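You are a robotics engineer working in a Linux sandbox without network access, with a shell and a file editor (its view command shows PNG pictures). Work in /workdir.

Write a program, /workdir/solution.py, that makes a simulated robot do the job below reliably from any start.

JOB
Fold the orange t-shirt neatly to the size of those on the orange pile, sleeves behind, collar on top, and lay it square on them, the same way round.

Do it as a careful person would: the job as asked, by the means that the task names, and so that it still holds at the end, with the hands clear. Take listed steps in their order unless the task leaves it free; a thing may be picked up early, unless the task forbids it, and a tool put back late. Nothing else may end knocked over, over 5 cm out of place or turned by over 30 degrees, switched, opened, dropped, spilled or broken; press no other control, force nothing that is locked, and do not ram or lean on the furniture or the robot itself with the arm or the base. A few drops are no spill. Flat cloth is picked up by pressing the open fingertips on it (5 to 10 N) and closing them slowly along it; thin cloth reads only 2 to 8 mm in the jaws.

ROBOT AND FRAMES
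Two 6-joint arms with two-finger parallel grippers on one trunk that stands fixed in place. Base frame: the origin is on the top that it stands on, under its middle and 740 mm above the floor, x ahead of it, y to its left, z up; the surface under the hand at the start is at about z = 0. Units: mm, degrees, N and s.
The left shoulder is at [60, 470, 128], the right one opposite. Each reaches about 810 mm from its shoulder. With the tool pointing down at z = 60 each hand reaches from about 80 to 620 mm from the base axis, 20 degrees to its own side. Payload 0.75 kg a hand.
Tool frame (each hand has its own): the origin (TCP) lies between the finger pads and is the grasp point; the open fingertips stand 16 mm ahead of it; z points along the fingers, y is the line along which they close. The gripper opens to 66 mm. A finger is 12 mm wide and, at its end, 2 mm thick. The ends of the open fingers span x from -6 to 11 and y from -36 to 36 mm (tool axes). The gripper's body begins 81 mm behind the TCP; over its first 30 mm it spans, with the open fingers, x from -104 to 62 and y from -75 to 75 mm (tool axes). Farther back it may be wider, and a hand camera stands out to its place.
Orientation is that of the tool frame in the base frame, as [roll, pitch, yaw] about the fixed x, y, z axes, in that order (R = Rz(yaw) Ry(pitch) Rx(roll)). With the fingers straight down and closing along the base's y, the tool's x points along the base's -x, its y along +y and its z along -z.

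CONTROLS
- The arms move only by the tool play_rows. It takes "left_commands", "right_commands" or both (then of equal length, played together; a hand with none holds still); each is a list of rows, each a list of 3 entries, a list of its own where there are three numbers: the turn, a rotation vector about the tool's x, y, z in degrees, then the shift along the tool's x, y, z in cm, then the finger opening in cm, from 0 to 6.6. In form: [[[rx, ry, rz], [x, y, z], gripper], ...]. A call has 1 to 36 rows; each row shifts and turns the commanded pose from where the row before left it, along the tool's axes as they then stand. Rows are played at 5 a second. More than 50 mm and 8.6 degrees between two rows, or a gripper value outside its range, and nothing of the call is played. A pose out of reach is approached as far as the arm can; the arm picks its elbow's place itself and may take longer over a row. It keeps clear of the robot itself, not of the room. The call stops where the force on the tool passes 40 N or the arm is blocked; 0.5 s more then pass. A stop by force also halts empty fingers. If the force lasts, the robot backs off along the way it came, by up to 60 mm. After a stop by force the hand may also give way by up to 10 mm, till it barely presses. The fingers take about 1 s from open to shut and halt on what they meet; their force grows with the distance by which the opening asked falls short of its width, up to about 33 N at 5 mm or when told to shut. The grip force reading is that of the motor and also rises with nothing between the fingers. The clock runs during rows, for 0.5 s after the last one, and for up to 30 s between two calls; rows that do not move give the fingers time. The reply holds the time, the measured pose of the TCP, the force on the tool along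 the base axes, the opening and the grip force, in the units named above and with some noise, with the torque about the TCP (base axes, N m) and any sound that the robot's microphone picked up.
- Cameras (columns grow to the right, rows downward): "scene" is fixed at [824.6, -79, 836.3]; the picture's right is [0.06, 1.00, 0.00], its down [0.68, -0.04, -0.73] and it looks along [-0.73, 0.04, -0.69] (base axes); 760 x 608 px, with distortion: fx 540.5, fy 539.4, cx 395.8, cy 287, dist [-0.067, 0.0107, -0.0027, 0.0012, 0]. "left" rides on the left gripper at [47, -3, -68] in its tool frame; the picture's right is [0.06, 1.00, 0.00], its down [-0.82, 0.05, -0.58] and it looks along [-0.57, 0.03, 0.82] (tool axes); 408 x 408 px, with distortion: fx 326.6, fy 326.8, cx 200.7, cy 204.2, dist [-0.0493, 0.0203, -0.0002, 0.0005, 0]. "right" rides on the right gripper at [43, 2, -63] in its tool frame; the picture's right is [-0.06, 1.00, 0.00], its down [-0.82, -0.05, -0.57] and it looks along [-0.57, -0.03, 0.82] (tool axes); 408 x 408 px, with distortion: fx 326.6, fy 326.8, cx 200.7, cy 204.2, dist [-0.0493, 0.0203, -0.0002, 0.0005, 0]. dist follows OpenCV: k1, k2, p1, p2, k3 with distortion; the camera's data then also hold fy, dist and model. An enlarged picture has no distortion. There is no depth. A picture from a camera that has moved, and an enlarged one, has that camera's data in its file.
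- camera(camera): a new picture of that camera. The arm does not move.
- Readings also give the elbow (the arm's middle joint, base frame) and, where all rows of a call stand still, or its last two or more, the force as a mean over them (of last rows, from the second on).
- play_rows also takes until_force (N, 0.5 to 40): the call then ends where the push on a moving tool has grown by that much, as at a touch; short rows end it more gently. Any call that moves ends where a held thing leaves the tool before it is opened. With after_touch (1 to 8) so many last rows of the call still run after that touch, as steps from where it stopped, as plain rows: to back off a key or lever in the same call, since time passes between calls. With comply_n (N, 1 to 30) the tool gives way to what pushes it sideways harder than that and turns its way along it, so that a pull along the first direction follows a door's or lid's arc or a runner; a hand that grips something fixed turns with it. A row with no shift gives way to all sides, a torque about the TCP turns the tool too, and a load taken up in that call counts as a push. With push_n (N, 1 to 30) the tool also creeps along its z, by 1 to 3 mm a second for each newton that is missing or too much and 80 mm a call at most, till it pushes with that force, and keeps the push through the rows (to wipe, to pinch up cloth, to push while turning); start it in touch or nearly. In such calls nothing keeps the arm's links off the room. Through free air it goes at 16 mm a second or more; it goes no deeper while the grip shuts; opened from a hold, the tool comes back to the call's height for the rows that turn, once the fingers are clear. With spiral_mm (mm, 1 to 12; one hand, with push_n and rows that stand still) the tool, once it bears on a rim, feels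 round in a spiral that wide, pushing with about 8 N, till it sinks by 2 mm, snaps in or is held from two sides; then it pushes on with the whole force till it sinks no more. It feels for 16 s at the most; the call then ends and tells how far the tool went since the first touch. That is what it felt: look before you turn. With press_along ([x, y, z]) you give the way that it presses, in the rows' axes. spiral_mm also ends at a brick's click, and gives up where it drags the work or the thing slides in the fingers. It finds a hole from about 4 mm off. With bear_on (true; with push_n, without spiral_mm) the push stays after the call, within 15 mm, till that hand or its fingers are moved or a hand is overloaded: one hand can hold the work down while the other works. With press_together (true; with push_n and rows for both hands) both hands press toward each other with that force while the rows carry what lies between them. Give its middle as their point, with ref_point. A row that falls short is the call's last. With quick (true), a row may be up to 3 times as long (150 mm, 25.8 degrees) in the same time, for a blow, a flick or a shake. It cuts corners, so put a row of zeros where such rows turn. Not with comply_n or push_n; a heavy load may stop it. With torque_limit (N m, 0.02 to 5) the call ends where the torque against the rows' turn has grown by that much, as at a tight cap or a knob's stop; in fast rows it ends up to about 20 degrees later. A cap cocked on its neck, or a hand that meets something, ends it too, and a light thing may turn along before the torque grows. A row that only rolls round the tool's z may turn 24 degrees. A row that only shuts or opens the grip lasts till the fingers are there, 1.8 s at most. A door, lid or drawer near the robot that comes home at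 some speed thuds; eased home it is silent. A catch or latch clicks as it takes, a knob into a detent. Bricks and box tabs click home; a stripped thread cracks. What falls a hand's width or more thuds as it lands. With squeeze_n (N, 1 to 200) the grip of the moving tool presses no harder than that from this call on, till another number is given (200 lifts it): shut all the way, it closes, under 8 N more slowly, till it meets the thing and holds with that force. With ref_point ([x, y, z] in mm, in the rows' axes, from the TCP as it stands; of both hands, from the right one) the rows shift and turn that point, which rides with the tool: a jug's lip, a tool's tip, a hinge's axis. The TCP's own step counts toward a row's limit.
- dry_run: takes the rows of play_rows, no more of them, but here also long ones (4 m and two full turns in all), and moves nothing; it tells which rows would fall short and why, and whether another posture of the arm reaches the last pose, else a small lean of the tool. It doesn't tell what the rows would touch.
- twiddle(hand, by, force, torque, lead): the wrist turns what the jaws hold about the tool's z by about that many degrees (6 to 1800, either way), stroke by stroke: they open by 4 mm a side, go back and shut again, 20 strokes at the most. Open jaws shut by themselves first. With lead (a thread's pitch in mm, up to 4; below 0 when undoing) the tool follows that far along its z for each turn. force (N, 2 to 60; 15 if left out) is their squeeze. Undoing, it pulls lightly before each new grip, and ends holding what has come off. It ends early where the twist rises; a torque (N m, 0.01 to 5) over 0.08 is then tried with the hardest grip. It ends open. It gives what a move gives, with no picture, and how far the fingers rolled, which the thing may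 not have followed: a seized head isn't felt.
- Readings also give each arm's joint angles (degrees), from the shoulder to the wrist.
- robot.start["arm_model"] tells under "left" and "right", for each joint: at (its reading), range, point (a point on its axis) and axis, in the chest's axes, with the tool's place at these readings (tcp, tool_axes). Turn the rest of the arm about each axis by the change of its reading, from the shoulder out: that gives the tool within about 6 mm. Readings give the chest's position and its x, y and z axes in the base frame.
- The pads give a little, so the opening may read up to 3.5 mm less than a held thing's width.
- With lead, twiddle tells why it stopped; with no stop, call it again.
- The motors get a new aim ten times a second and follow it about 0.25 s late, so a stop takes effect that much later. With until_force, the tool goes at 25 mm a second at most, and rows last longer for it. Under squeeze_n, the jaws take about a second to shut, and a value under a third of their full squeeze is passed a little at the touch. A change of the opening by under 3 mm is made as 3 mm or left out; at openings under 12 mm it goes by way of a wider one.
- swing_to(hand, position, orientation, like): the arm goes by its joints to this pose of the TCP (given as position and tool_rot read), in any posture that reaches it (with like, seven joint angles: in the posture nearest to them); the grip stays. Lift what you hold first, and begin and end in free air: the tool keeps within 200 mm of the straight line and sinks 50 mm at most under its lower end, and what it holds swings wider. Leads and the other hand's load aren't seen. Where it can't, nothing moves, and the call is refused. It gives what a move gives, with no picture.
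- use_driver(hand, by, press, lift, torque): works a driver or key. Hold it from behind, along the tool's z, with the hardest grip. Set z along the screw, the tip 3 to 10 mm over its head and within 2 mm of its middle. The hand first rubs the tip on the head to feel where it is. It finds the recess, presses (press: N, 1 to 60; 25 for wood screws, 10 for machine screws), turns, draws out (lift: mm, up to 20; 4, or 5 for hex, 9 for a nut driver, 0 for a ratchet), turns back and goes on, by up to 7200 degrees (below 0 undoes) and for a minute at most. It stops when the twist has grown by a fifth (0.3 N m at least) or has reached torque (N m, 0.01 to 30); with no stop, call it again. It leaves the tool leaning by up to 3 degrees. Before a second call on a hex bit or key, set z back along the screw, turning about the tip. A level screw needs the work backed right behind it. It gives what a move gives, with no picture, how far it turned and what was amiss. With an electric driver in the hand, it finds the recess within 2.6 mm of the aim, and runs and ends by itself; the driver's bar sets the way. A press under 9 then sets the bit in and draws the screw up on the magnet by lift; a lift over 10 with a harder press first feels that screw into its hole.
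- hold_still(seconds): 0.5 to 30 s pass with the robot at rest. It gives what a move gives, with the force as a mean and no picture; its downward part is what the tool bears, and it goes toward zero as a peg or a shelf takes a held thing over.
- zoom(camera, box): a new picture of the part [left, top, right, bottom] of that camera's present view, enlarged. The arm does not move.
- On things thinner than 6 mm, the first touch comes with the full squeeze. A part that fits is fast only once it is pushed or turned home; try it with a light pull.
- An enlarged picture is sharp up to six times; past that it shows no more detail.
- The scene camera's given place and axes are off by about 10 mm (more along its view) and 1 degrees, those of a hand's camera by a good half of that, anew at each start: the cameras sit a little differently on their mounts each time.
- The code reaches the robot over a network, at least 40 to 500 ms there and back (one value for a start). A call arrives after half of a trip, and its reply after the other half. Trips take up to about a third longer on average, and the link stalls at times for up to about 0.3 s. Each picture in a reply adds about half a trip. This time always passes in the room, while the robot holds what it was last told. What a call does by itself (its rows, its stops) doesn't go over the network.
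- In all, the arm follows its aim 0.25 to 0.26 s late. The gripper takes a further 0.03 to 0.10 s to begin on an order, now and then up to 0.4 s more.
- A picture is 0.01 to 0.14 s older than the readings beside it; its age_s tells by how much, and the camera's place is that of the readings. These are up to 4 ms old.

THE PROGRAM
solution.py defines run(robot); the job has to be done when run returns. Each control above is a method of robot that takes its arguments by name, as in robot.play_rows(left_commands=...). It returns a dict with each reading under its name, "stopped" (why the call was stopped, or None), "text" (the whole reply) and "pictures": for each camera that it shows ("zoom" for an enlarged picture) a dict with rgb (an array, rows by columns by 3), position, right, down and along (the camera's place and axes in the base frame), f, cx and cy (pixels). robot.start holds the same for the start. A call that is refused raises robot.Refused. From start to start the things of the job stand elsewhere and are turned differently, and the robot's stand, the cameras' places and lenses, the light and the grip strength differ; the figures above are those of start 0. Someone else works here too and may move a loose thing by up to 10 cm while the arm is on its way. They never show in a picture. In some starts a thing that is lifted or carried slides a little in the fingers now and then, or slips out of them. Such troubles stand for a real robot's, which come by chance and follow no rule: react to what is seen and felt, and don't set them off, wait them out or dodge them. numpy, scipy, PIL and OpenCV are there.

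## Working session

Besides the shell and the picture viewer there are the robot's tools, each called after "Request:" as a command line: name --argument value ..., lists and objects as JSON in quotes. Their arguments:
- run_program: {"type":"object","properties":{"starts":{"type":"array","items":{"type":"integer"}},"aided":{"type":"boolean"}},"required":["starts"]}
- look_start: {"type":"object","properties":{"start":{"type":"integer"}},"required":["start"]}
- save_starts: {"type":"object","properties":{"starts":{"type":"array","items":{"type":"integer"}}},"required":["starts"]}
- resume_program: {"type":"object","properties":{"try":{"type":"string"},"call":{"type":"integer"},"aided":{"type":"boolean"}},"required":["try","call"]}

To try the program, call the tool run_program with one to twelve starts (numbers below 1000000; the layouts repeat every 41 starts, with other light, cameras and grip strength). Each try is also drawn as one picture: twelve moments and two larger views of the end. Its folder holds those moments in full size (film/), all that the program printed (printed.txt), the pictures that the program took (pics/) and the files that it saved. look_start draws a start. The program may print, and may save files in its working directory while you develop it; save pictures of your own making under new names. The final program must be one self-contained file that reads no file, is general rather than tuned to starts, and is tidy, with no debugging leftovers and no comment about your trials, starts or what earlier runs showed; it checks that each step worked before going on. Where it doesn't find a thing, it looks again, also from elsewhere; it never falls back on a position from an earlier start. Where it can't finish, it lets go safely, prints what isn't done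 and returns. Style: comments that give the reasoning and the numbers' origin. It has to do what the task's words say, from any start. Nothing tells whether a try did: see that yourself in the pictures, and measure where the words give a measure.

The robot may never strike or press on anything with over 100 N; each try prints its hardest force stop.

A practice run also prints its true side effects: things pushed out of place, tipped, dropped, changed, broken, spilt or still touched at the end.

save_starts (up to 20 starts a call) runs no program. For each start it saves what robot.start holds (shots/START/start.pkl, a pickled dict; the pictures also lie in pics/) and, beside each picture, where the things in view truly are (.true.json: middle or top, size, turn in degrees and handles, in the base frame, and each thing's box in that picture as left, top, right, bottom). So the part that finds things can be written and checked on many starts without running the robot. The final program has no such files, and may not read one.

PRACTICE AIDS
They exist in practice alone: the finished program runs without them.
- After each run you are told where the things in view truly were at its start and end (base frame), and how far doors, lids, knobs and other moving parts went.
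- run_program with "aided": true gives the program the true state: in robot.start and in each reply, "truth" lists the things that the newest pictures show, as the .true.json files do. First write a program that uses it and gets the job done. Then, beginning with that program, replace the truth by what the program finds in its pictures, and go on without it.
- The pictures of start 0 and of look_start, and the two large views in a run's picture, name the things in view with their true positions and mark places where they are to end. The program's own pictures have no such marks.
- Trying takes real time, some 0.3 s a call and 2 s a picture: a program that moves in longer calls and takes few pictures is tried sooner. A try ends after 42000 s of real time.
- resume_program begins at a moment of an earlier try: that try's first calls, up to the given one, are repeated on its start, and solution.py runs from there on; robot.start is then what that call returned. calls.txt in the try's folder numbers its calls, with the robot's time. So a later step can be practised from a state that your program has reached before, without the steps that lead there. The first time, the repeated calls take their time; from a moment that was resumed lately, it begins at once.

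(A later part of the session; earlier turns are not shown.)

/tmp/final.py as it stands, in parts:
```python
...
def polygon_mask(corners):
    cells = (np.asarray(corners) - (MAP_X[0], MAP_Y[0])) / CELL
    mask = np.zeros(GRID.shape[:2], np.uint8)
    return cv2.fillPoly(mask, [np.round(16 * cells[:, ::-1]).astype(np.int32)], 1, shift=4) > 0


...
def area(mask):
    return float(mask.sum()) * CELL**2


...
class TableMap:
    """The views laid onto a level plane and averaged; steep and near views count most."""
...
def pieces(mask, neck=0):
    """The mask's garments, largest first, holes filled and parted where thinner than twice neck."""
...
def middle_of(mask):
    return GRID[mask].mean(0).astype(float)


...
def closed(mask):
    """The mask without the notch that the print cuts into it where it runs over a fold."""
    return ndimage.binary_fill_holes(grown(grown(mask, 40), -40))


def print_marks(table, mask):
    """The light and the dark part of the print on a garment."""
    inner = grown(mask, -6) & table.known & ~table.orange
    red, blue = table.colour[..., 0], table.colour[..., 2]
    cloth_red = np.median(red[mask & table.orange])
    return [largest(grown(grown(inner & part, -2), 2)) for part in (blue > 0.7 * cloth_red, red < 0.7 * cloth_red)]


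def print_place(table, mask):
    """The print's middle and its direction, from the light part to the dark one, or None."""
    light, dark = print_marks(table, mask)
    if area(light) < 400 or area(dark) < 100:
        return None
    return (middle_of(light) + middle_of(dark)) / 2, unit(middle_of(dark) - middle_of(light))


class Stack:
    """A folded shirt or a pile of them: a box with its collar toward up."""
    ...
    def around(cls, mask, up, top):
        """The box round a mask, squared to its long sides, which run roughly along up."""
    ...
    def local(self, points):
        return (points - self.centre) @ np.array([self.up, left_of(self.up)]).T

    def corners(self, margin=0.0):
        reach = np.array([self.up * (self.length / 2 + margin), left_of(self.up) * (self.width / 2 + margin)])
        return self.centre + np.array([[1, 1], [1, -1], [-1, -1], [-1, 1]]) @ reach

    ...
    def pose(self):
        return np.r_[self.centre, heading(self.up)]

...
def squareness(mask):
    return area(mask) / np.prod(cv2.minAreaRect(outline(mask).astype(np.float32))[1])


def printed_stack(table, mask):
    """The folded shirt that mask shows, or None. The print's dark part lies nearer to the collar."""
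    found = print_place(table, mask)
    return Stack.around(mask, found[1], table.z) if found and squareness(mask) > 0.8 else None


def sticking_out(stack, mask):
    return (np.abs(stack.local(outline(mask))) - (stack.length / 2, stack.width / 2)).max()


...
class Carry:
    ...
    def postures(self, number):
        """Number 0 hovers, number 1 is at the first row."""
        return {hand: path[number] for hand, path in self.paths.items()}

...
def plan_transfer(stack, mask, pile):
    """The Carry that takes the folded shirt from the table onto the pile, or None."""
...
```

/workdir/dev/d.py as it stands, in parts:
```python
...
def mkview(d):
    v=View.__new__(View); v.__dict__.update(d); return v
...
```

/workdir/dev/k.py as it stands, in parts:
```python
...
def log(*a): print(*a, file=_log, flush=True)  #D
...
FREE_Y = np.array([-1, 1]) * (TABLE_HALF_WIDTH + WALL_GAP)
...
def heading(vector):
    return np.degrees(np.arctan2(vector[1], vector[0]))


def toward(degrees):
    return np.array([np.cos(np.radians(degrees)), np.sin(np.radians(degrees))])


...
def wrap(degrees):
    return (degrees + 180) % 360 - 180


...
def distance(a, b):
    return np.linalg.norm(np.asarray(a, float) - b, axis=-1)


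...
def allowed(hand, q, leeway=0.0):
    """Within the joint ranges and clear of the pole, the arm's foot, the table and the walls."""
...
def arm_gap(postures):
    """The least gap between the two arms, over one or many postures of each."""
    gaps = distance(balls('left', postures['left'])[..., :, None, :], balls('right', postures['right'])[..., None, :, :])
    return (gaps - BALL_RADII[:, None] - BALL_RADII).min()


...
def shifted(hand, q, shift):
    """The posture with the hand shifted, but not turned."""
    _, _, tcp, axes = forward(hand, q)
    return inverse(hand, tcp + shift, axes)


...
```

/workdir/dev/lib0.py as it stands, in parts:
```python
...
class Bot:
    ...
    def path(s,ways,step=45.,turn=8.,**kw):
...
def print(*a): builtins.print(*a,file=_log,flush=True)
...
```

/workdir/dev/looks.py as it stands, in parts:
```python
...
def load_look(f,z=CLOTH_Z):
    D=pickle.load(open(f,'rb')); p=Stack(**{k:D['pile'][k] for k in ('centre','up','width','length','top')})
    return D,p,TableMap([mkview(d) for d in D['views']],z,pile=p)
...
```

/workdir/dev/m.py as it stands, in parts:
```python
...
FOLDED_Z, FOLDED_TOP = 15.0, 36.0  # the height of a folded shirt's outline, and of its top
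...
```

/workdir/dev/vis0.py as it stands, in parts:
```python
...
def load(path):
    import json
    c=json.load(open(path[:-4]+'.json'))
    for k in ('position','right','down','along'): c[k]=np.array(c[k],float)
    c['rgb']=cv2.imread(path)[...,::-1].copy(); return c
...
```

```bash
cd /workdir/dev; cat k.py
```

```text
"""Folds the loose orange t-shirt and lays it on the pile of folded ones.

1. Many views of the cloth tell the errors of the joint readings and of the cameras' places.
2. The pile is slid aside if it lies where the shirt has to be spread.
3. The shirt is pinched off the table, hung up and laid down again: by whatever stands out, by its
   ends, by its cuffs, by its hem, until it lies flat with its front down.
4. Both sides are folded onto its back, and the collar's half over the hem.
5. With the pile within reach of both hands, they lift the folded shirt onto it and pat it flat.
6. The pile is slid back to its place.

Every grip is followed by a look, and a shirt that has not come out neat is spread and folded anew.
Lengths are in mm and angles in degrees, in the base frame unless told otherwise.
"""
import re
from contextlib import suppress
from functools import cache, partial
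from itertools import product

import cv2
import numpy as np
from scipy import ndimage
from scipy.optimize import least_squares
from scipy.sparse import csr_matrix
from scipy.sparse.csgraph import dijkstra
from scipy.spatial.transform import Rotation
import pickle, time  #D
_log = open('log.txt', 'a')  #D
np.set_printoptions(precision=1, suppress=True, linewidth=200)  #D
def log(*a): print(*a, file=_log, flush=True)  #D
def dump(name, x): pickle.dump(x, open(name + '.pkl', 'wb'))  #D

# ---------------------------------------------------------------------------
# The arms
# ---------------------------------------------------------------------------

HANDS = ('left', 'right')
SIDE = {'left': 1, 'right': -1}
SHOULDER = {hand: np.array([60.0, 470.0 * SIDE[hand], 128.0]) for hand in HANDS}
# Link lengths, the upper arm's kink and the joint ranges, as in arm_model.
UPPER_ARM, FOREARM, HAND, KINK = 305.9, 300.0, 199.7, 11.2
# The ranges are cut by the 5 degrees that a reading may be off. The elbow stays bent and
# the wrist on one side of straight, so that the arm never passes a singular posture.
JOINT_MIN = np.array([-170.0, -99.0, 24.0, -160.0, 14.0, -169.0])
JOINT_MAX = np.array([170.0, 67.0, 172.0, 160.0, 121.0, 169.0])
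FINGERTIP = np.array([2.5, 0.0, 16.0])  # middle of the fingers' ends, tool frame
FULLY_OPEN = 66.0
# Balls (x, y, z, radius; tool frame) round the finger rail, the motor, the camera,
# the wrist, the fingers and their tips.
HAND_BALLS = np.array([[0, 55, -100, 28], [0, -55, -100, 28], [-72, 0, -100, 36], [42, 0, -82, 28],
                       [0, 0, -120, 42], [0, 0, -195, 45], [0, 0, -40, 30], [0, 0, 4, 24]], float)
BODY = slice(len(HAND_BALLS) - 2)  # all but the fingers
ARM_BALL = 36.0
BALL_RADII = np.r_[HAND_BALLS[:, 3], np.full(5, ARM_BALL)]
ARM_GAP = 20.0            # the robot refuses to bring the two arms' balls nearer than about 15 mm
POLE_RADIUS = 28.0        # the trunk, a pole on the base axis
POLE_FOOT_RADIUS = 50.0
POLE_HEAD = (540.0, 95.0)  # above this height its head stands out this far
ARM_FOOT_RADIUS = 120.0
TABLE_HALF_WIDTH = 540.0  # the table reaches at least as far as the arms' feet
WALL_GAP = 80.0           # a wall may stand this little beyond its end
# From and to which y the arms may move; it grows on the pile's side.
FREE_Y = np.array([-1, 1]) * (TABLE_HALF_WIDTH + WALL_GAP)
ROW_MM, ROW_DEGREES = 48.0, 8.3  # just under what play_rows allows for a row
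MOST_ROWS = 36
STRETCHED = re.compile(r'row (\d+): the arm is stretched; short by ([\d.]+) mm and ([\d.]+) degrees')


def turn(axis, degrees):
    """Rotation matrices about the x (0), y (1) or z (2) axis."""
    angle = np.radians(np.asarray(degrees, float))
    i, j = (axis + 1) % 3, (axis + 2) % 3
    matrix = np.zeros(angle.shape + (3, 3))
    matrix[..., axis, axis] = 1
    matrix[..., i, i] = matrix[..., j, j] = np.cos(angle)
    matrix[..., j, i] = np.sin(angle)
    matrix[..., i, j] = -np.sin(angle)
    return matrix


def unit(vector):
    return vector / np.linalg.norm(vector, axis=-1, keepdims=True)


def heading(vector):
    return np.degrees(np.arctan2(vector[1], vector[0]))


def toward(degrees):
    return np.array([np.cos(np.radians(degrees)), np.sin(np.radians(degrees))])


def left_of(vector):
    return np.array([-vector[1], vector[0]])


def wrap(degrees):
    return (degrees + 180) % 360 - 180


def directions_of(degrees):
    return np.moveaxis(toward(degrees), 0, -1)


def distance(a, b):
    return np.linalg.norm(np.asarray(a, float) - b, axis=-1)


def forward(hand, q):
    """Elbow, wrist, TCP and tool axes for joint angles q (..., 6)."""
    waist = turn(2, q[..., 0])
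    elbow = SHOULDER[hand] + UPPER_ARM * (waist @ turn(1, q[..., 1] + KINK))[..., 2]
    forearm = waist @ turn(1, q[..., 1] + q[..., 2])
    wrist = elbow + FOREARM * forearm[..., 2]
    axes = forearm @ turn(2, q[..., 3]) @ turn(1, q[..., 4]) @ turn(2, q[..., 5])
    return elbow, wrist, wrist + HAND * axes[..., 2], axes


def inverse(hand, tcp, axes):
    """Joint angles for tool poses; out of reach they show a straight elbow."""
    wrist = tcp - HAND * axes[..., 2] - SHOULDER[hand]
    span = np.clip(np.linalg.norm(wrist, axis=-1), 20, UPPER_ARM + FOREARM - 1e-6)
    waist = np.degrees(np.arctan2(wrist[..., 1], wrist[..., 0]))
    upper = np.degrees(np.arctan2(np.hypot(wrist[..., 0], wrist[..., 1]), wrist[..., 2])
                       - np.arccos((UPPER_ARM**2 + span**2 - FOREARM**2) / (2 * UPPER_ARM * span)))
    bend = np.degrees(np.arccos((span**2 - UPPER_ARM**2 - FOREARM**2) / (2 * UPPER_ARM * FOREARM)))
    rest = np.swapaxes(turn(2, waist) @ turn(1, upper + bend), -1, -2) @ axes
    wrist_angles = np.degrees([np.arctan2(rest[..., 1, 2], rest[..., 0, 2]),
                               np.arccos(np.clip(rest[..., 2, 2], -1, 1)),
                               np.arctan2(rest[..., 2, 1], -rest[..., 2, 0])])
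    return np.stack([waist, upper - KINK, bend + KINK, *wrist_angles], -1)


def fingertip(hand, q):
    _, _, tcp, axes = forward(hand, q)
    return tcp + axes @ FINGERTIP


def balls(hand, q):
    """Centres (..., ball, 3) of the balls that stand for the hand and the forearm."""
    elbow, wrist, tcp, axes = forward(hand, q)
    on_hand = tcp[..., None, :] + HAND_BALLS[:, :3] @ np.swapaxes(axes, -1, -2)
    on_arm = elbow[..., None, :] + np.linspace(0, 0.8, 5)[:, None] * (wrist - elbow)[..., None, :]
    return np.concatenate([on_hand, on_arm], -2)


def allowed(hand, q, leeway=0.0):
    """Within the joint ranges and clear of the pole, the arm's foot, the table and the walls."""
    centres = balls(hand, q)
    x, y, z = np.moveaxis(centres, -1, 0)
    # By height, how far from the pole's axis and from its own the robot keeps an arm, as dry_run tells.
    pole = np.where(z + BALL_RADII > POLE_HEAD[0], POLE_HEAD[1] + 12, np.interp(z, [40, 100, 220], [72, 56, 42]))
    foot = np.interp(z, [200, 260], [125, 90])
    off_foot = np.hypot(x - SHOULDER[hand][0], y - SHOULDER[hand][1]) > foot + BALL_RADII - leeway
    return (((q >= JOINT_MIN) & (q <= JOINT_MAX)).all(-1)
            & (np.hypot(x, y) > pole + BALL_RADII - leeway / 2).all(-1)
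            & ((y - BALL_RADII > FREE_Y[0] - leeway) & (y + BALL_RADII < FREE_Y[1] + leeway)).all(-1)
            & off_foot[..., :len(HAND_BALLS)].all(-1)
            & (z > BALL_RADII + 6)[..., BODY].all(-1))


def reaches(hand, tips, axes, bend):
    """For many poses of the fingertips at once: whether the arm gets there with its elbow bent this much."""
    q = inverse(hand, tips - axes @ FINGERTIP, axes)
    good = ((q >= JOINT_MIN) & (q <= JOINT_MAX)).all(-1) & (q[..., 2] > bend)
    good[good] = allowed(hand, q[good])
    return good


def arm_gap(postures):
    """The least gap between the two arms, over one or many postures of each."""
    gaps = distance(balls('left', postures['left'])[..., :, None, :], balls('right', postures['right'])[..., None, :, :])
    return (gaps - BALL_RADII[:, None] - BALL_RADII).min()


def tool_axes(yaw, lean=0.0, tilt=0.0):
    """Fingers down, closing across the heading yaw; lean swings them toward that heading
    (the fingertips stay level), tilt to its left."""
    return turn(2, yaw) @ turn(0, tilt) @ turn(1, -np.asarray(lean, float)) @ np.diag([-1.0, 1.0, -1.0])


def posture(hand, tip, yaw, level=False, lean=0.0, tilt=0.0, before=None):
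    """Joint angles that put the fingertips at tip, as near to the given lean and tilt as the
    arm allows, or None. With level, the tilt is kept exactly. No joint swings far from the
    posture before, so that the hand goes round a straight wrist on one side."""
    def follows(q):
        return before is None or np.abs(q - before).max(-1) < 100

    axes = tool_axes(yaw, lean, tilt)
    q = inverse(hand, tip - axes @ FINGERTIP, axes)
    if q[2] > 42 and allowed(hand, q) and follows(q):
        return q
    leans, tilts = np.meshgrid(np.arange(-55.0, 56, 5) if level else np.arange(-80.0, 81, 5),
                               [0.0] if level else np.arange(-70.0, 71, 7))
    leans, tilts = leans.ravel(), tilts.ravel()
    axes = tool_axes(yaw, leans, tilt + tilts)
    q = inverse(hand, tip - axes @ FINGERTIP, axes)
    # A nearly straight elbow follows poorly, so some lean is the smaller evil.
    cost = (leans - lean)**2 + 2 * tilts**2 + 2 * np.maximum(42 - q[:, 2], 0)**2
    within = np.nonzero(((q >= JOINT_MIN) & (q <= JOINT_MAX)).all(1) & follows(q))[0]
    good = within[allowed(hand, q[within])]
    return q[good[np.argmin(cost[good])]] if len(good) else None


def shifted(hand, q, shift):
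    """The posture with the hand shifted, but not turned."""
    _, _, tcp, axes = forward(hand, q)
    return inverse(hand, tcp + shift, axes)


def between(q_from, q_to, count=12):
    return q_from + np.linspace(0, 1, count + 1)[1:, None] * (q_to - q_from)


class Blocked(Exception):
    """A move was stopped or fell short."""


class Arms:
    """Moves the arms by true joint angles: the readings plus the offsets from calibration."""

    def __init__(self, robot):
        self.robot = robot
        self.reply = robot.start
        self.offset = {hand: np.zeros(6) for hand in HANDS}
        self.commanded = {hand: self.read_pose(hand) for hand in HANDS}
        self.opening = {hand: min(FULLY_OPEN, robot.start[hand + '_width']) for hand in HANDS}
        self.holding = set()
        self.park = {hand: posture(hand, np.array([300.0, 420.0 * SIDE[hand], 270.0]), 0.0) for hand in HANDS}

    def read_pose(self, hand):
        return (np.array(self.reply[hand + '_position'], float),
                Rotation.from_euler('xyz', self.reply[hand + '_tool_rot'], degrees=True).as_matrix())

    def read_joints(self, hand):
        # The pose is read more finely than the joint angles are.
        return inverse(hand, *self.read_pose(hand))

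    def joints(self, hand):
        return self.read_joints(hand) + self.offset[hand]

    def aim(self, hand):
        return inverse(hand, *self.commanded[hand]) + self.offset[hand]

    def tip(self, hand):
        return fingertip(hand, self.joints(hand))

    def width(self, hand):
        return self.reply[hand + '_width']

    def play(self, steps):
        """steps: a list of (aims, opening, pace). aims gives some hands joint angles, opening
        is in mm for these hands (None keeps it) and pace is the longest shift of a row."""
        hands = [hand for hand in HANDS if any(hand in aims for aims, _, _ in steps)]
        now = {hand: self.aim(hand) for hand in hands}
        poses = {hand: [self.commanded[hand]] for hand in hands}
        openings = {hand: [] for hand in hands}
        for aims, opening, pace in steps:
            goal = {**now, **aims}
            count = 1
            while True:
                ahead = {hand: forward(hand, between(now[hand], goal[hand], count) - self.offset[hand])[2:] for hand in hands}
                excess = max(self._excess(*ahead[hand], *poses[hand][-1], min(pace, ROW_MM)) for hand in hands)
                if excess <= 1:
                    break
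                if count > 200:
                    raise Blocked('the arm is not where its joints say')
                count = int(np.ceil(count * excess))
            for hand in hands:
                if opening is not None and hand in aims:
                    self.opening[hand] = opening
                poses[hand] += zip(*ahead[hand])
                openings[hand] += [self.opening[hand]] * count
            now = goal
        first = 0
        while first < len(openings[hands[0]]):
            first += self._play_some({hand: poses[hand][first:first + MOST_ROWS + 1] for hand in hands},
                                     {hand: openings[hand][first:] for hand in hands})

    def _play_some(self, poses, openings):
        """One call that goes through these poses. Returns how many of its rows were played."""
        rows = {hand + '_commands': list(map(self._row, poses[hand], poses[hand][1:], openings[hand])) for hand in poses}
        t0, c0 = time.time(), self.reply['clock']  #D
        try:
            self.reply = self.robot.play_rows(**rows)
        except self.robot.Refused as refusal:
            raise Blocked(str(refusal)) from refusal
        notes = [str(note) for key, note in self.reply.items() if 'out of reach' in key]
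        # A stretched arm that falls a little short has done no harm, so the move goes on from that row.
        slight = [int(found[1]) for found in map(STRETCHED.search, notes) if found and float(found[2]) < 15 and float(found[3]) < 3]
        trouble = self.reply['stopped'] or (len(slight) < len(notes) and 'out of reach')
        played = min(slight + [len(each) for each in rows.values()])
        for hand in poses:
            self.commanded[hand] = self.read_pose(hand) if trouble else poses[hand][played]
        log('  play t=%.1f rows %d sim %.1f real %.0f' % (self.reply['clock'], played, self.reply['clock'] - c0, time.time() - t0), *['%s tip %s err %s F %s w %.1f/%.0f' % (h[0], self.tip(h), self.read_pose(h)[0] - poses[h][played][0], np.array(self.reply[h + '_force']), self.width(h), self.reply[h + '_finger_force']) for h in poses])  #D
        if trouble or notes: log('TROUBLE', trouble, notes)  #D
        if trouble:
            raise Blocked(trouble)
        return played

    @staticmethod
    def _excess(tcp, axes, tcp_before, axes_before, mm):
        """How many times as long as allowed the longest of the rows through these poses is."""
        shifts = distance(tcp, np.vstack([tcp_before, tcp[:-1]]))
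        turns = Rotation.from_matrix(np.swapaxes(np.vstack([axes_before[None], axes[:-1]]), 1, 2) @ axes).magnitude()
        return max(shifts.max() / mm, np.degrees(turns.max()) / ROW_DEGREES)

    @staticmethod
    def _row(before, after, opening):
        turned = Rotation.from_matrix(before[1].T @ after[1]).as_rotvec(degrees=True)
        shift = before[1].T @ (after[0] - before[0])
        return [turned.tolist(), (shift / 10).tolist(), float(opening) / 10]

    def keeps_apart(self, postures):
        """Whether these postures keep the arms clear of each other, or at least no nearer than now."""
        now = {hand: self.aim(hand) for hand in HANDS}
        return arm_gap({**now, **postures}) > min(ARM_GAP, arm_gap(now) - 2)

    def route(self, hand, goal, floor=130.0):
        """Postures that lead the empty hand to goal, high over the table, or None."""
        start = self.aim(hand)
        ends = fingertip(hand, np.array([start, goal]))
        raised = [np.r_[q[0], -12, 75, q[3:]] for q in (start, goal)]
        lifted_first = start - [0, 10, 0, 0, 0, 0]
        for stops in ([goal], [lifted_first, goal], [raised[1], goal], [*raised, goal], [self.park[hand], goal],
                      [raised[0], self.park[hand], raised[1], goal]):
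            path = np.vstack([between(a, b) for a, b in zip([start] + stops, stops)])[1:]
            tips = fingertip(hand, path)
            # From a low end the fingertips climb to the floor at 1 in 3 or steeper.
            lowest = np.minimum((ends[:, 2] + distance(tips[:, None, :2], ends[:, :2]) / 3).min(1) - 12, floor)
            if allowed(hand, path, leeway=12).all() and self.keeps_apart({hand: path}) and (tips[:, 2] > lowest).all():
                return stops
        return None

    def travel(self, hand, goal, opening=FULLY_OPEN):
        stops = self.route(hand, goal)
        if stops is None:
            return False
        if np.abs(goal - self.aim(hand)).max() > 0.5 or opening != self.opening[hand]:
            self.play([({hand: q}, opening, ROW_MM) for q in stops])
        return True

    def go_park(self, *hands):
        """Parks these hands, or both. Whichever has a free way goes first; where none has, each
        goes as far as the robot lets it."""
        waiting = list(hands or HANDS)
        for free_way in (True, True, False, True, True, False):
            for hand in list(waiting):
                with suppress(Blocked):
                    if not free_way:
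                        self.play([({hand: self.aim(hand) - [0, 10, 0, 0, 0, 0]}, FULLY_OPEN, ROW_MM),
                                   ({hand: self.park[hand]}, FULLY_OPEN, ROW_MM)])
                    if self.travel(hand, self.park[hand]):
                        waiting.remove(hand)
```

```bash
cd /workdir/dev; cat d.py r.py t16.py; cat build.sh strip.sh
```

```text
# offline helpers
import sys,os
os.chdir('/tmp')
exec(''.join(open('/workdir/dev/'+f).read() for f in os.environ.get('MODS','k.py v.py c.py y.py p.py s.py a.py g.py f.py u.py w.py m.py').split()))
sys.path.insert(0,'/workdir/dev')
from vis0 import tile,save
def mkview(d):
    v=View.__new__(View); v.__dict__.update(d); return v
def show(im):
    "map image -> picture with +x up, +y left"
    im=np.asarray(im)
    if im.dtype==bool: im=im*255
    im=np.clip(im,0,255).astype(np.uint8)
    if im.ndim==2: im=np.dstack([im]*3)
    return np.ascontiguousarray(im[::-1,::-1])
def px(p):
    p=np.asarray(p,float); return np.stack([GRID.shape[1]-1-(p[...,1]-MAP_Y[0])/CELL,GRID.shape[0]-1-(p[...,0]-MAP_X[0])/CELL],-1)
def ipx(p): return tuple(int(round(v)) for v in px(p))


import os


def restore(robot, path, start, z=None):
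    """Debug only: a Job from a stored look."""
    D = pickle.load(open(path, 'rb')); S = pickle.load(open('/workdir/shots/%d/start.pkl' % (start if os.path.exists('/workdir/shots/%d' % start) else start % 41), 'rb'))
    class Fake: pass
    fake = Fake(); fake.start = S
    job = Job(fake)
    job.arms.robot = job.eyes.robot = robot
    job.arms.reply = robot.start
    job.arms.commanded = D['commanded']
    job.arms.opening = {h: 66.0 for h in HANDS}
    job.eyes.errors = D['errors']; job.arms.offset = {h: D['errors'][h][:6] for h in HANDS}
    stack = lambda d: Stack(**{k: d[k] for k in ('centre', 'up', 'width', 'length', 'top')})
    job.far_edge = D["edge"]; job.set_pile(stack(D['pile'])); job.tag = 'restored'
    if D.get('home'): job.home = stack(D['home'])
    if 'free' in D: FREE_Y[:] = D['free']
    def mk(d):
        v = View.__new__(View); v.__dict__.update(d); return v
    job.table = TableMap([mk(d) for d in D['views']], z or D.get('z', CLOTH_Z), pile=job.pile)
    job.mask = pieces(job.table.orange & ~polygon_mask(job.pile.corners(14)))[0]
    return job
# offline pile logistics on all layouts, with push errors
import os,json
os.environ['MODS']='k.py v.py c.py y.py p.py s.py a.py g.py f.py u.py w.py m.py'
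exec(open('/workdir/dev/d.py').read())
exec(open('/workdir/dev/layouts.py').read())
from multiprocessing import Pool
FX=.39 if len(sys.argv)>7 or len(sys.argv)==1 else .75
def one(s):
    global push
    push_reach.cache_clear(); FREE_Y[:]=[-620,620]; rng=np.random.default_rng(s)
    class F: start=pickle.load(open(f'/workdir/shots/{s}/start.pkl','rb'))
    job=Job.__new__(Job); job.arms=Arms(F); job.home=None; job.far_edge=EDGES[s]
    x,y,a=PILES[s]; job.set_pile(Stack(np.array([x,y],float),toward(a+90.),184,226,42.)); job.home=job.pile
    T=json.load(open(f'/workdir/shots/{s}/pics/000_scene.true.json'))['things']
    heap=[t for t in T if 'neck' in t][0]; job.mask=grown(hull_of(np.array(heap['corners'])[:,:2]),12); heapmask=job.mask
    im=np.full(GRID.shape[:2]+(3,),255,np.uint8); im[TO_ROBOT<0]=0; im[job.room.to_edge<0]=200; im[job.mask]=(255,200,150); im=show(im)
    trail=[]; col=[(0,160,0)]
    def fake_push(arms,c):
        (h,w),=c.ways.items(); cv2.polylines(im,[np.int32(px(w[:,:2]))],False,col[0],3); trail.append(h[0])
    push=fake_push
    def measure(e):
        d=distance(e.centre,job.pile.centre)
        job.set_pile(e.at(e.pose+rng.normal(size=3)*np.array([1,1,.3])*(3+d*.05)*(d>0)))
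        cv2.polylines(im,[np.int32(px(job.pile.corners()))],True,col[0],1)
    job.measure_pile=measure; t=time.time()
    cv2.polylines(im,[np.int32(px(job.pile.corners()))],True,(0,0,0),3)
    job.make_room(); trail.append('|')
    job.mask=hull_of(np.array([[200,-330],[200,200],[350,200],[350,-330]])*[1,np.sign(y)]); job.make_room(); trail.append('|')
    st=folded_at(fold_place(job.room),job.pile); st.top=36; st.length=233; job.mask=polygon_mask(st.corners())
    cv2.polylines(im,[np.int32(px(st.corners()))],True,(255,120,0),2); col[0]=(0,0,255)
    planned=lambda pile: pile.gaps(pile.pose,st)>12 and plan_transfer(st,job.mask,pile)
    ok=job.slide_pile(planned, partial(job.haul_to, st), 14); trail.append('|' if ok else 'X')
    stop=np.r_[job.pile.pose,job.pile.gaps(job.pile.pose,st)].round()
    job.mask=None; job.pile=job.pile.at(job.pile.pose); job.pile.top=78; col[0]=(255,0,0)
    try: job.return_pile()
    except GiveUp: trail.append('X')
    txt='%d %s'%(s,''.join(trail)); import resource; print(txt,stop,resource.getrusage(0).ru_maxrss//1024,'MB','%.0fs'%(time.time()-t),flush=True)
    im=cv2.resize(im[40:460,20:700],None,fx=FX,fy=FX,interpolation=cv2.INTER_AREA); cv2.putText(im,txt,(3,12),0,.45,(200,0,200),1)
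    return im
save('/tmp/a.png',tile(Pool(2).map(one,[int(a) for a in sys.argv[1:]] or list(PILES),1),6 if FX<.5 else 3))
#!/bin/bash
# usage: build.sh files...   (concatenates into solution.py)
cd /workdir/dev; cat "$@" > ../solution.py; python -m py_compile ../solution.py && wc -l ../solution.py
#!/bin/bash
# the final program: the dev files without their debug lines
cd /workdir/dev; cat k.py v.py c.py y.py p.py s.py a.py g.py f.py u.py w.py m.py | grep -v '#D$' > ${1:-../solution.py}; python -m py_compile ${1:-../solution.py} && wc -l ${1:-../solution.py}; python -m pyflakes ${1:-../solution.py}
```

```bash
cd /workdir/dev; cat > t40.py <<'EOF'
# ways out after the transfer, for all logged transfers
exec(open('/workdir/dev/big.py').read().split("if __name__=='__main__':\n    # big")[0])
import re as _re
for d in sorted(glob.glob('/workdir/runs/04[25]_start*')):
    L=open(d+'/log.txt').read()
    ns=[int(n) for n in _re.findall(r'LOOK (\d+) again',L)]
    for n in ns:
        D=pickle.load(open(d+'/look%02d.pkl'%n,'rb')); FREE_Y[:]=D['free']
        D,p,T=load_look(d+'/look%02d.pkl'%n,FOLDED_Z)
        m=closed(pieces(T.orange&~polygon_mask(p.corners(14)))[0]); st=printed_stack(T,m); st.top=FOLDED_TOP
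        c=plan_transfer(st,m,p)
        if not c: print(d[-12:],'none'); continue
        here=c.postures(-1); out=[]
        for h,w in c.ways.items():
            o=np.r_[55*toward(w[-1,3]+90),16]
            qs=[shifted(h,here[h],k*o) for k in (1,.6)]
            out.append((h[0],here[h].round(),qs[0].round(),[bool(allowed(h,q,10)) for q in qs],[round(arm_gap({**here,h:q})) for q in qs]))
        print(d[-12:],p.pose.round(),round(arm_gap(here)),*out)
EOF
OMP_NUM_THREADS=1 python t40.py 2>&1 | sed 's/array//g; s/\.,/,/g; s/  */ /g'
```

```text
042_start112 [ 351. 214. -180.] 89 ('r', ([59, 43, 69, 57, 30, 18.]), ([56, 33, 84, 66, 30, 6.]), [True, True], [145, 122]) ('l', ([ -4, 3, 137, -68, 62, 43.]), ([ 8, 0, 135, -59, 70, 43.]), [True, True], [145, 122])
/042_start52 [353. 235. 180.] 60 ('r', ([60, 50, 56, 48, 33, 29.]), ([57, 38, 74, 59, 31, 15.]), [True, True], [116, 93]) ('l', ([ -3, 4, 135, -67, 63, 43.]), ([ 8, 2, 134, -59, 71, 43.]), [True, True], [116, 93])
/042_start58 [370. 237. 165.] 59 ('r', ([64, 49, 58, 25, 21, 60.]), ([63, 36, 78, 41, 15, 43.]), [True, True], [115, 92]) ('l', ([ -2, 15, 119, -56, 74, 43.]), ([ 6, 15, 115, -51, 82, 43.]), [True, True], [115, 92])
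/042_start62 [358. 208. 174.] 60 ('r', ([61, 43, 68, 51, 24, 28.]), ([58, 32, 85, 64, 23, 13.]), [True, True], [116, 93]) ('l', ([ -8, 9, 128, -65, 65, 41.]), ([ 3, 7, 126, -58, 73, 41.]), [True, True], [116, 93])
/042_start66 [ 394. -237. -153.] 67 ('r', ([ 4, 25, 101, 49, 86, -42.]), ([ -3, 28, 93, 45, 94, -42.]), [True, True], [123, 100]) ('l', ([ -67, 50, 54, 11, 21, -103.]), ([ -68, 37, 76, 19, 13, -112.]), [False, True], [123, 100])
/042_start74 [ 420. -182. -163.] 53 ('r', ([ 10, 24, 104, 58, 74, -35.]), ([ 3, 23, 100, 53, 81, -35.]), [True, True], [109, 86]) ('l', ([-58, 43, 68, -39, 19, -44.]), ([-57, 32, 85, -57, 16, -25.]), [True, True], [109, 86])
/042_start78 [ 334. 220. -178.] 61 ('r', ([61, 45, 65, 54, 31, 21.]), ([58, 35, 81, 64, 31, 9.]), [True, True], [117, 94]) ('l', ([ -7, 0, 140, -71, 59, 43.]), ([ 6, -3, 139, -62, 68, 42.]), [True, True], [117, 94])
/042_start82 [ 398. -226. -163.] 65 ('r', ([ 4, 20, 110, 55, 77, -40.]), ([ -4, 20, 106, 50, 84, -40.]), [True, True], [121, 98]) ('l', ([-62, 48, 58, -26, 21, -59.]), ([-61, 36, 78, -42, 15, -42.]), [True, True], [121, 98])
/042_start84 [352. 231. 175.] 70 ('r', ([62, 46, 62, 46, 26, 33.]), ([59, 35, 80, 59, 24, 18.]), [True, True], [126, 103]) ('l', ([ -2, 7, 131, -63, 67, 43.]), ([ 8, 6, 128, -56, 75, 44.]), [True, True], [126, 103])
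/042_start88 [ 394. -201. -148.] 64 ('r', ([ 9, 28, 95, 49, 87, -40.]), ([ 3, 31, 88, 46, 95, -40.]), [True, True], [120, 97]) ('l', ([ -68, 44, 67, 29, 17, -124.]), ([ -69, 32, 85, 48, 12, -143.]), [False, False], [120, 97])
/042_start90 [320. 251. 176.] 82 ('r', ([65, 46, 62, 45, 25, 36.]), ([63, 35, 80, 59, 22, 19.]), [True, True], [138, 115]) ('l', ([ 3, 1, 139, -61, 68, 47.]), ([ 15, 0, 135, -53, 77, 47.]), [True, True], [138, 115])
045_start125 [ 312. 231. -179.] 66 ('r', ([63, 44, 67, 53, 28, 24.]), ([60, 33, 83, 64, 27, 10.]), [True, True], [122, 99]) ('l', ([ -4, -3, 144, -69, 61, 44.]), ([ 10, -6, 143, -59, 70, 44.]), [True, True], [122, 99])
045_start145 [324. 236. 179.] 75 ('r', ([63, 45, 66, 52, 27, 26.]), ([60, 34, 82, 63, 26, 12.]), [True, True], [131, 108]) ('l', ([ -1, -1, 141, -67, 63, 45.]), ([ 11, -3, 139, -57, 72, 45.]), [True, True], [131, 108])
045_start153 [344. 187. 171.] 71 ('r', ([62, 36, 81, 60, 17, 21.]), ([60, 26, 96, 74, 18, 4.]), [True, True], [127, 104]) ('l', ([ -11, 7, 130, -66, 64, -139.]), ([ -0, 5, 128, -58, 72, -138.]), [True, True], [127, 104])
045_start186 [ 331. 219. -178.] 71 ('r', ([60, 43, 68, 57, 31, 17.]), ([57, 33, 83, 66, 32, 6.]), [True, True], [127, 104]) ('l', ([ -7, -1, 142, -72, 58, 43.]), ([ 6, -4, 141, -62, 68, 43.]), [True, True], [127, 104])
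/045_start51 [370. 205. 170.] 66 ('r', ([61, 42, 70, 48, 21, 32.]), ([59, 31, 87, 63, 19, 15.]), [True, True], [122, 99]) ('l', ([ -7, 12, 123, -62, 68, 40.]), ([ 2, 11, 120, -56, 76, 41.]), [True, True], [122, 99])
/045_start53 [ 396. -234. -157.] 62 ('r', ([ 4, 23, 105, 51, 82, -41.]), ([ -3, 25, 98, 47, 90, -41.]), [True, True], [118, 95]) ('l', ([-65, 50, 55, -4, 20, -85.]), ([-65, 37, 77, -8, 12, -81.]), [False, True], [118, 95])
/045_start60 [ 400. -200. -157.] 66 ('r', ([ 8, 24, 103, 53, 80, -39.]), ([ 1, 25, 98, 49, 87, -39.]), [True, True], [122, 99]) ('l', ([-61, 43, 68, -35, 17, -53.]), ([-61, 32, 86, -53, 13, -34.]), [False, True], [122, 99])
/045_start61 [331. 216. 178.] 56 ('r', ([62, 43, 68, 53, 27, 24.]), ([59, 33, 84, 65, 26, 10.]), [True, True], [112, 89]) ('l', ([ -8, 3, 137, -69, 61, 42.]), ([ 4, -0, 136, -60, 70, 42.]), [True, True], [112, 89])
/045_start73 [319. 235. 176.] 57 ('r', ([65, 45, 64, 46, 24, 35.]), ([63, 34, 82, 60, 22, 18.]), [True, True], [113, 90]) ('l', ([ -3, 1, 139, -65, 64, 45.]), ([ 9, -1, 137, -56, 73, 45.]), [True, True], [113, 90])
/045_start80 [ 418. -204. -151.] 63 ('r', ([ 8, 30, 92, 50, 86, -38.]), ([ 2, 32, 85, 47, 94, -37.]), [True, True], [119, 96]) ('l', ([ -64, 46, 63, 9, 16, -100.]), ([ -64, 34, 82, 17, 10, -109.]), [False, False], [119, 96])
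/045_start85 [355. 217. 178.] 58 ('r', ([60, 46, 62, 51, 30, 26.]), ([57, 35, 79, 62, 29, 12.]), [True, True], [114, 91]) ('l', ([ -6, 6, 132, -68, 62, 41.]), ([ 4, 4, 131, -60, 70, 41.]), [True, True], [114, 91])
/045_start96 [364. 231. 165.] 81 ('r', ([65, 44, 67, 30, 17, 55.]), ([63, 32, 85, 48, 12, 36.]), [False, False], [137, 114]) ('l', ([ -2, 14, 119, -56, 75, 43.]), ([ 6, 15, 115, -50, 82, 43.]), [True, True], [137, 114])
```

```bash
cd /workdir/dev; cat > t41.py <<'EOF'
# the print on the folded shirt, and on the laid one
exec(open('/workdir/dev/big.py').read().split("if __name__=='__main__':\n    # big")[0])
import re as _re
for d in sorted(glob.glob('/workdir/runs/04[0-9]_start*')):
    if not os.path.exists(d+'/log.txt'): continue
    L=open(d+'/log.txt').read()
    ns=[int(n) for n in _re.findall(r'LOOK (\d+) again',L)]
    last=len(glob.glob(d+'/look*.pkl'))
    for n in ns:
        D,p,T=load_look(d+'/look%02d.pkl'%n,FOLDED_Z)
        m=closed(pieces(T.orange&~polygon_mask(p.corners(14)))[0]); st=printed_stack(T,m)
        a=[area(k) for k in print_marks(T,m)]; txt='%s table %s print %s |'%(d[-12:],np.round(a),st.local(print_place(T,m)[0]).round())
        for k in sorted({n+1,last}):
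            if k>last: continue
            D=pickle.load(open(d+'/look%02d.pkl'%k,'rb'))
            if D['tag']!='pile': continue
            T=TableMap([mkview(v) for v in D['views']],D['z'])
            m=closed(min(pieces(T.orange,neck=35),key=lambda m:distance(middle_of(m),D['centre'])))
            b=[area(k) for k in print_marks(T,m)]; pp=print_place(T,m)
            laid=Stack.around(m,pp[1] if pp else p.up,78)
            txt+=' ratio %s print %s turn %s sq %.2f st %.0f |'%(np.array2string(np.array(b)/a,precision=2),pp and laid.local(pp[0]).round(),pp and round(wrap(heading(pp[1])-heading(laid.up))),squareness(m),sticking_out(laid,m))
        print(txt,_re.findall(r'LAID flaw ([\d.]+)',L))
EOF
OMP_NUM_THREADS=1 python t41.py 2>&1 | sed 's/array//g; s/\.,/,/g; s/  */ /g'
```

```text
042_start112 table [2100. 376.] print [-26. -5.] | ratio [0.96 1.13] print [-29. -3.] turn 0 sq 0.94 st 3 | ratio [0.88 1.15] print [-21. -1.] turn -1 sq 0.91 st 4 | ['0.48']
/042_start52 table [2128. 556.] print [-25. 7.] | ratio [1.03 0.99] print [-23. 8.] turn 1 sq 0.93 st 2 | ratio [1.05 0.97] print [-19. 3.] turn -5 sq 0.91 st 4 | ['0.40']
/042_start58 table [1920. 512.] print [-28. 1.] | ratio [1.02 1.02] print [-25. 2.] turn -4 sq 0.91 st 5 | ratio [1.1 1.09] print [-22. 3.] turn -4 sq 0.91 st 4 | ['0.28']
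/042_start62 table [2116. 412.] print [-22. -9.] | ratio [0.95 1.14] print [-16. -9.] turn -3 sq 0.90 st 5 | ratio [0.96 1.15] print [-13. -13.] turn -5 sq 0.92 st 5 | ['0.41']
/042_start66 table [2272. 408.] print [-28. -14.] | ratio [0.84 1.05] print [-26. -12.] turn 1 sq 0.92 st 4 | ratio [0.89 1.1 ] print [-25. -10.] turn 0 sq 0.93 st 4 | ['0.34']
/042_start74 table [2104. 464.] print [-29. 5.] | ratio [1.01 1.14] print [-38. 4.] turn 3 sq 0.92 st 8 | ratio [1.02 1.12] print [-36. 3.] turn -1 sq 0.91 st 5 | ['0.40']
/042_start78 table [2460. 564.] print [-25. 4.] | ratio [0.88 1.1 ] print [-26. -1.] turn -1 sq 0.93 st 3 | ratio [0.87 1.08] print [-23. -4.] turn -3 sq 0.92 st 4 | ['0.48']
/042_start82 table [1848. 260.] print [-30. 8.] | ratio [1.08 1.78] print [-36. 12.] turn 3 sq 0.92 st 3 | ratio [1.06 1.8 ] print [-32. 11.] turn 2 sq 0.92 st 2 | ['0.24']
/042_start84 table [1852. 304.] print [-20. 1.] | ratio [0.94 1.47] print [-18. -1.] turn 4 sq 0.91 st 4 | ratio [0.89 1.5 ] print [-19. -1.] turn 4 sq 0.90 st 5 | ['0.33']
/042_start88 table [1852. 332.] print [-24. -3.] | ratio [1.11 1.59] print [-28. -7.] turn -1 sq 0.90 st 7 | ratio [1.16 1.69] print [-25. -5.] turn -1 sq 0.92 st 5 | ['0.40']
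/042_start90 table [1936. 312.] print [-21. 8.] | ratio [0.97 1.46] print [-25. 8.] turn -5 sq 0.89 st 8 | ratio [0.92 1.58] print [-21. 8.] turn -5 sq 0.90 st 9 | ['0.49']
045_start125 table [2160. 580.] print [-24. 2.] | ratio [0.91 1.08] print [-20. 3.] turn 3 sq 0.92 st 4 | ratio [0.79 1.01] print [-20. 4.] turn 5 sq 0.90 st 5 | ['0.31']
045_start145 table [1640. 260.] print [-23. 1.] | ratio [1. 1.4] print [-28. 3.] turn 4 sq 0.91 st 5 | ratio [0.95 1.09] print [-29. 2.] turn 1 sq 0.91 st 4 | ['0.45']
045_start153 table [1320. 356.] print [-40. -3.] | ratio [1.1 0.98] print [-43. -5.] turn 2 sq 0.86 st 9 | ratio [1.45 1.15] print [-33. -3.] turn 2 sq 0.87 st 5 | ['0.48']
045_start186 table [1800. 440.] print [-24. 1.] | ratio [1.02 0.94] print [-22. 3.] turn -2 sq 0.90 st 7 | ratio [1.04 0.92] print [-22. 1.] turn -1 sq 0.90 st 7 | ['0.39']
/045_start51 table [2076. 412.] print [-22. 2.] | ratio [1.04 1.18] print [-25. 1.] turn 3 sq 0.88 st 6 | ratio [1.02 1.18] print [-25. -0.] turn 2 sq 0.91 st 3 | ['0.34']
/045_start53 table [1900. 328.] print [-21. 3.] | ratio [1.12 1.33] print [-22. 1.] turn 2 sq 0.92 st 4 | ratio [0.97 1.28] print [-21. -3.] turn 4 sq 0.91 st 6 | ['0.19']
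/045_start60 table [2204. 484.] print [-24. 5.] | ratio [0.99 1.06] print [-26. 5.] turn 2 sq 0.91 st 4 | ratio [0.94 0.93] print [-20. 7.] turn 2 sq 0.92 st 3 | ['0.21']
/045_start61 table [2176. 428.] print [-21. -6.] | ratio [0.97 1.03] print [-22. 1.] turn 2 sq 0.91 st 3 | ratio [1. 1.22] print [-20. -6.] turn -1 sq 0.90 st 3 | ['0.41']
/045_start73 table [2156. 596.] print [-31. 2.] | ratio [0.98 0.99] print [-29. 8.] turn 3 sq 0.91 st 5 | ratio [0.99 1.02] print [-28. 5.] turn 5 sq 0.90 st 7 | ['0.26']
/045_start80 table [1832. 392.] print [-24. 3.] | ratio [0.36 0. ] print None turn None sq 0.85 st 15 | ratio [0.27 0.21] print None turn None sq 0.86 st 14 | ['0.80']
/045_start85 table [1704. 480.] print [-23. 1.] | ratio [1.15 1.01] print [-21. 1.] turn 2 sq 0.92 st 2 | ratio [1.16 0.97] print [-17. -2.] turn 1 sq 0.90 st 3 | ['0.39']
/045_start96 table [2208. 532.] print [-15. 16.] | ratio [0.95 0.85] print [-20. 9.] turn 2 sq 0.87 st 7 | ratio [0.96 0.95] print [-16. 12.] turn 1 sq 0.89 st 6 | ['0.55']
```

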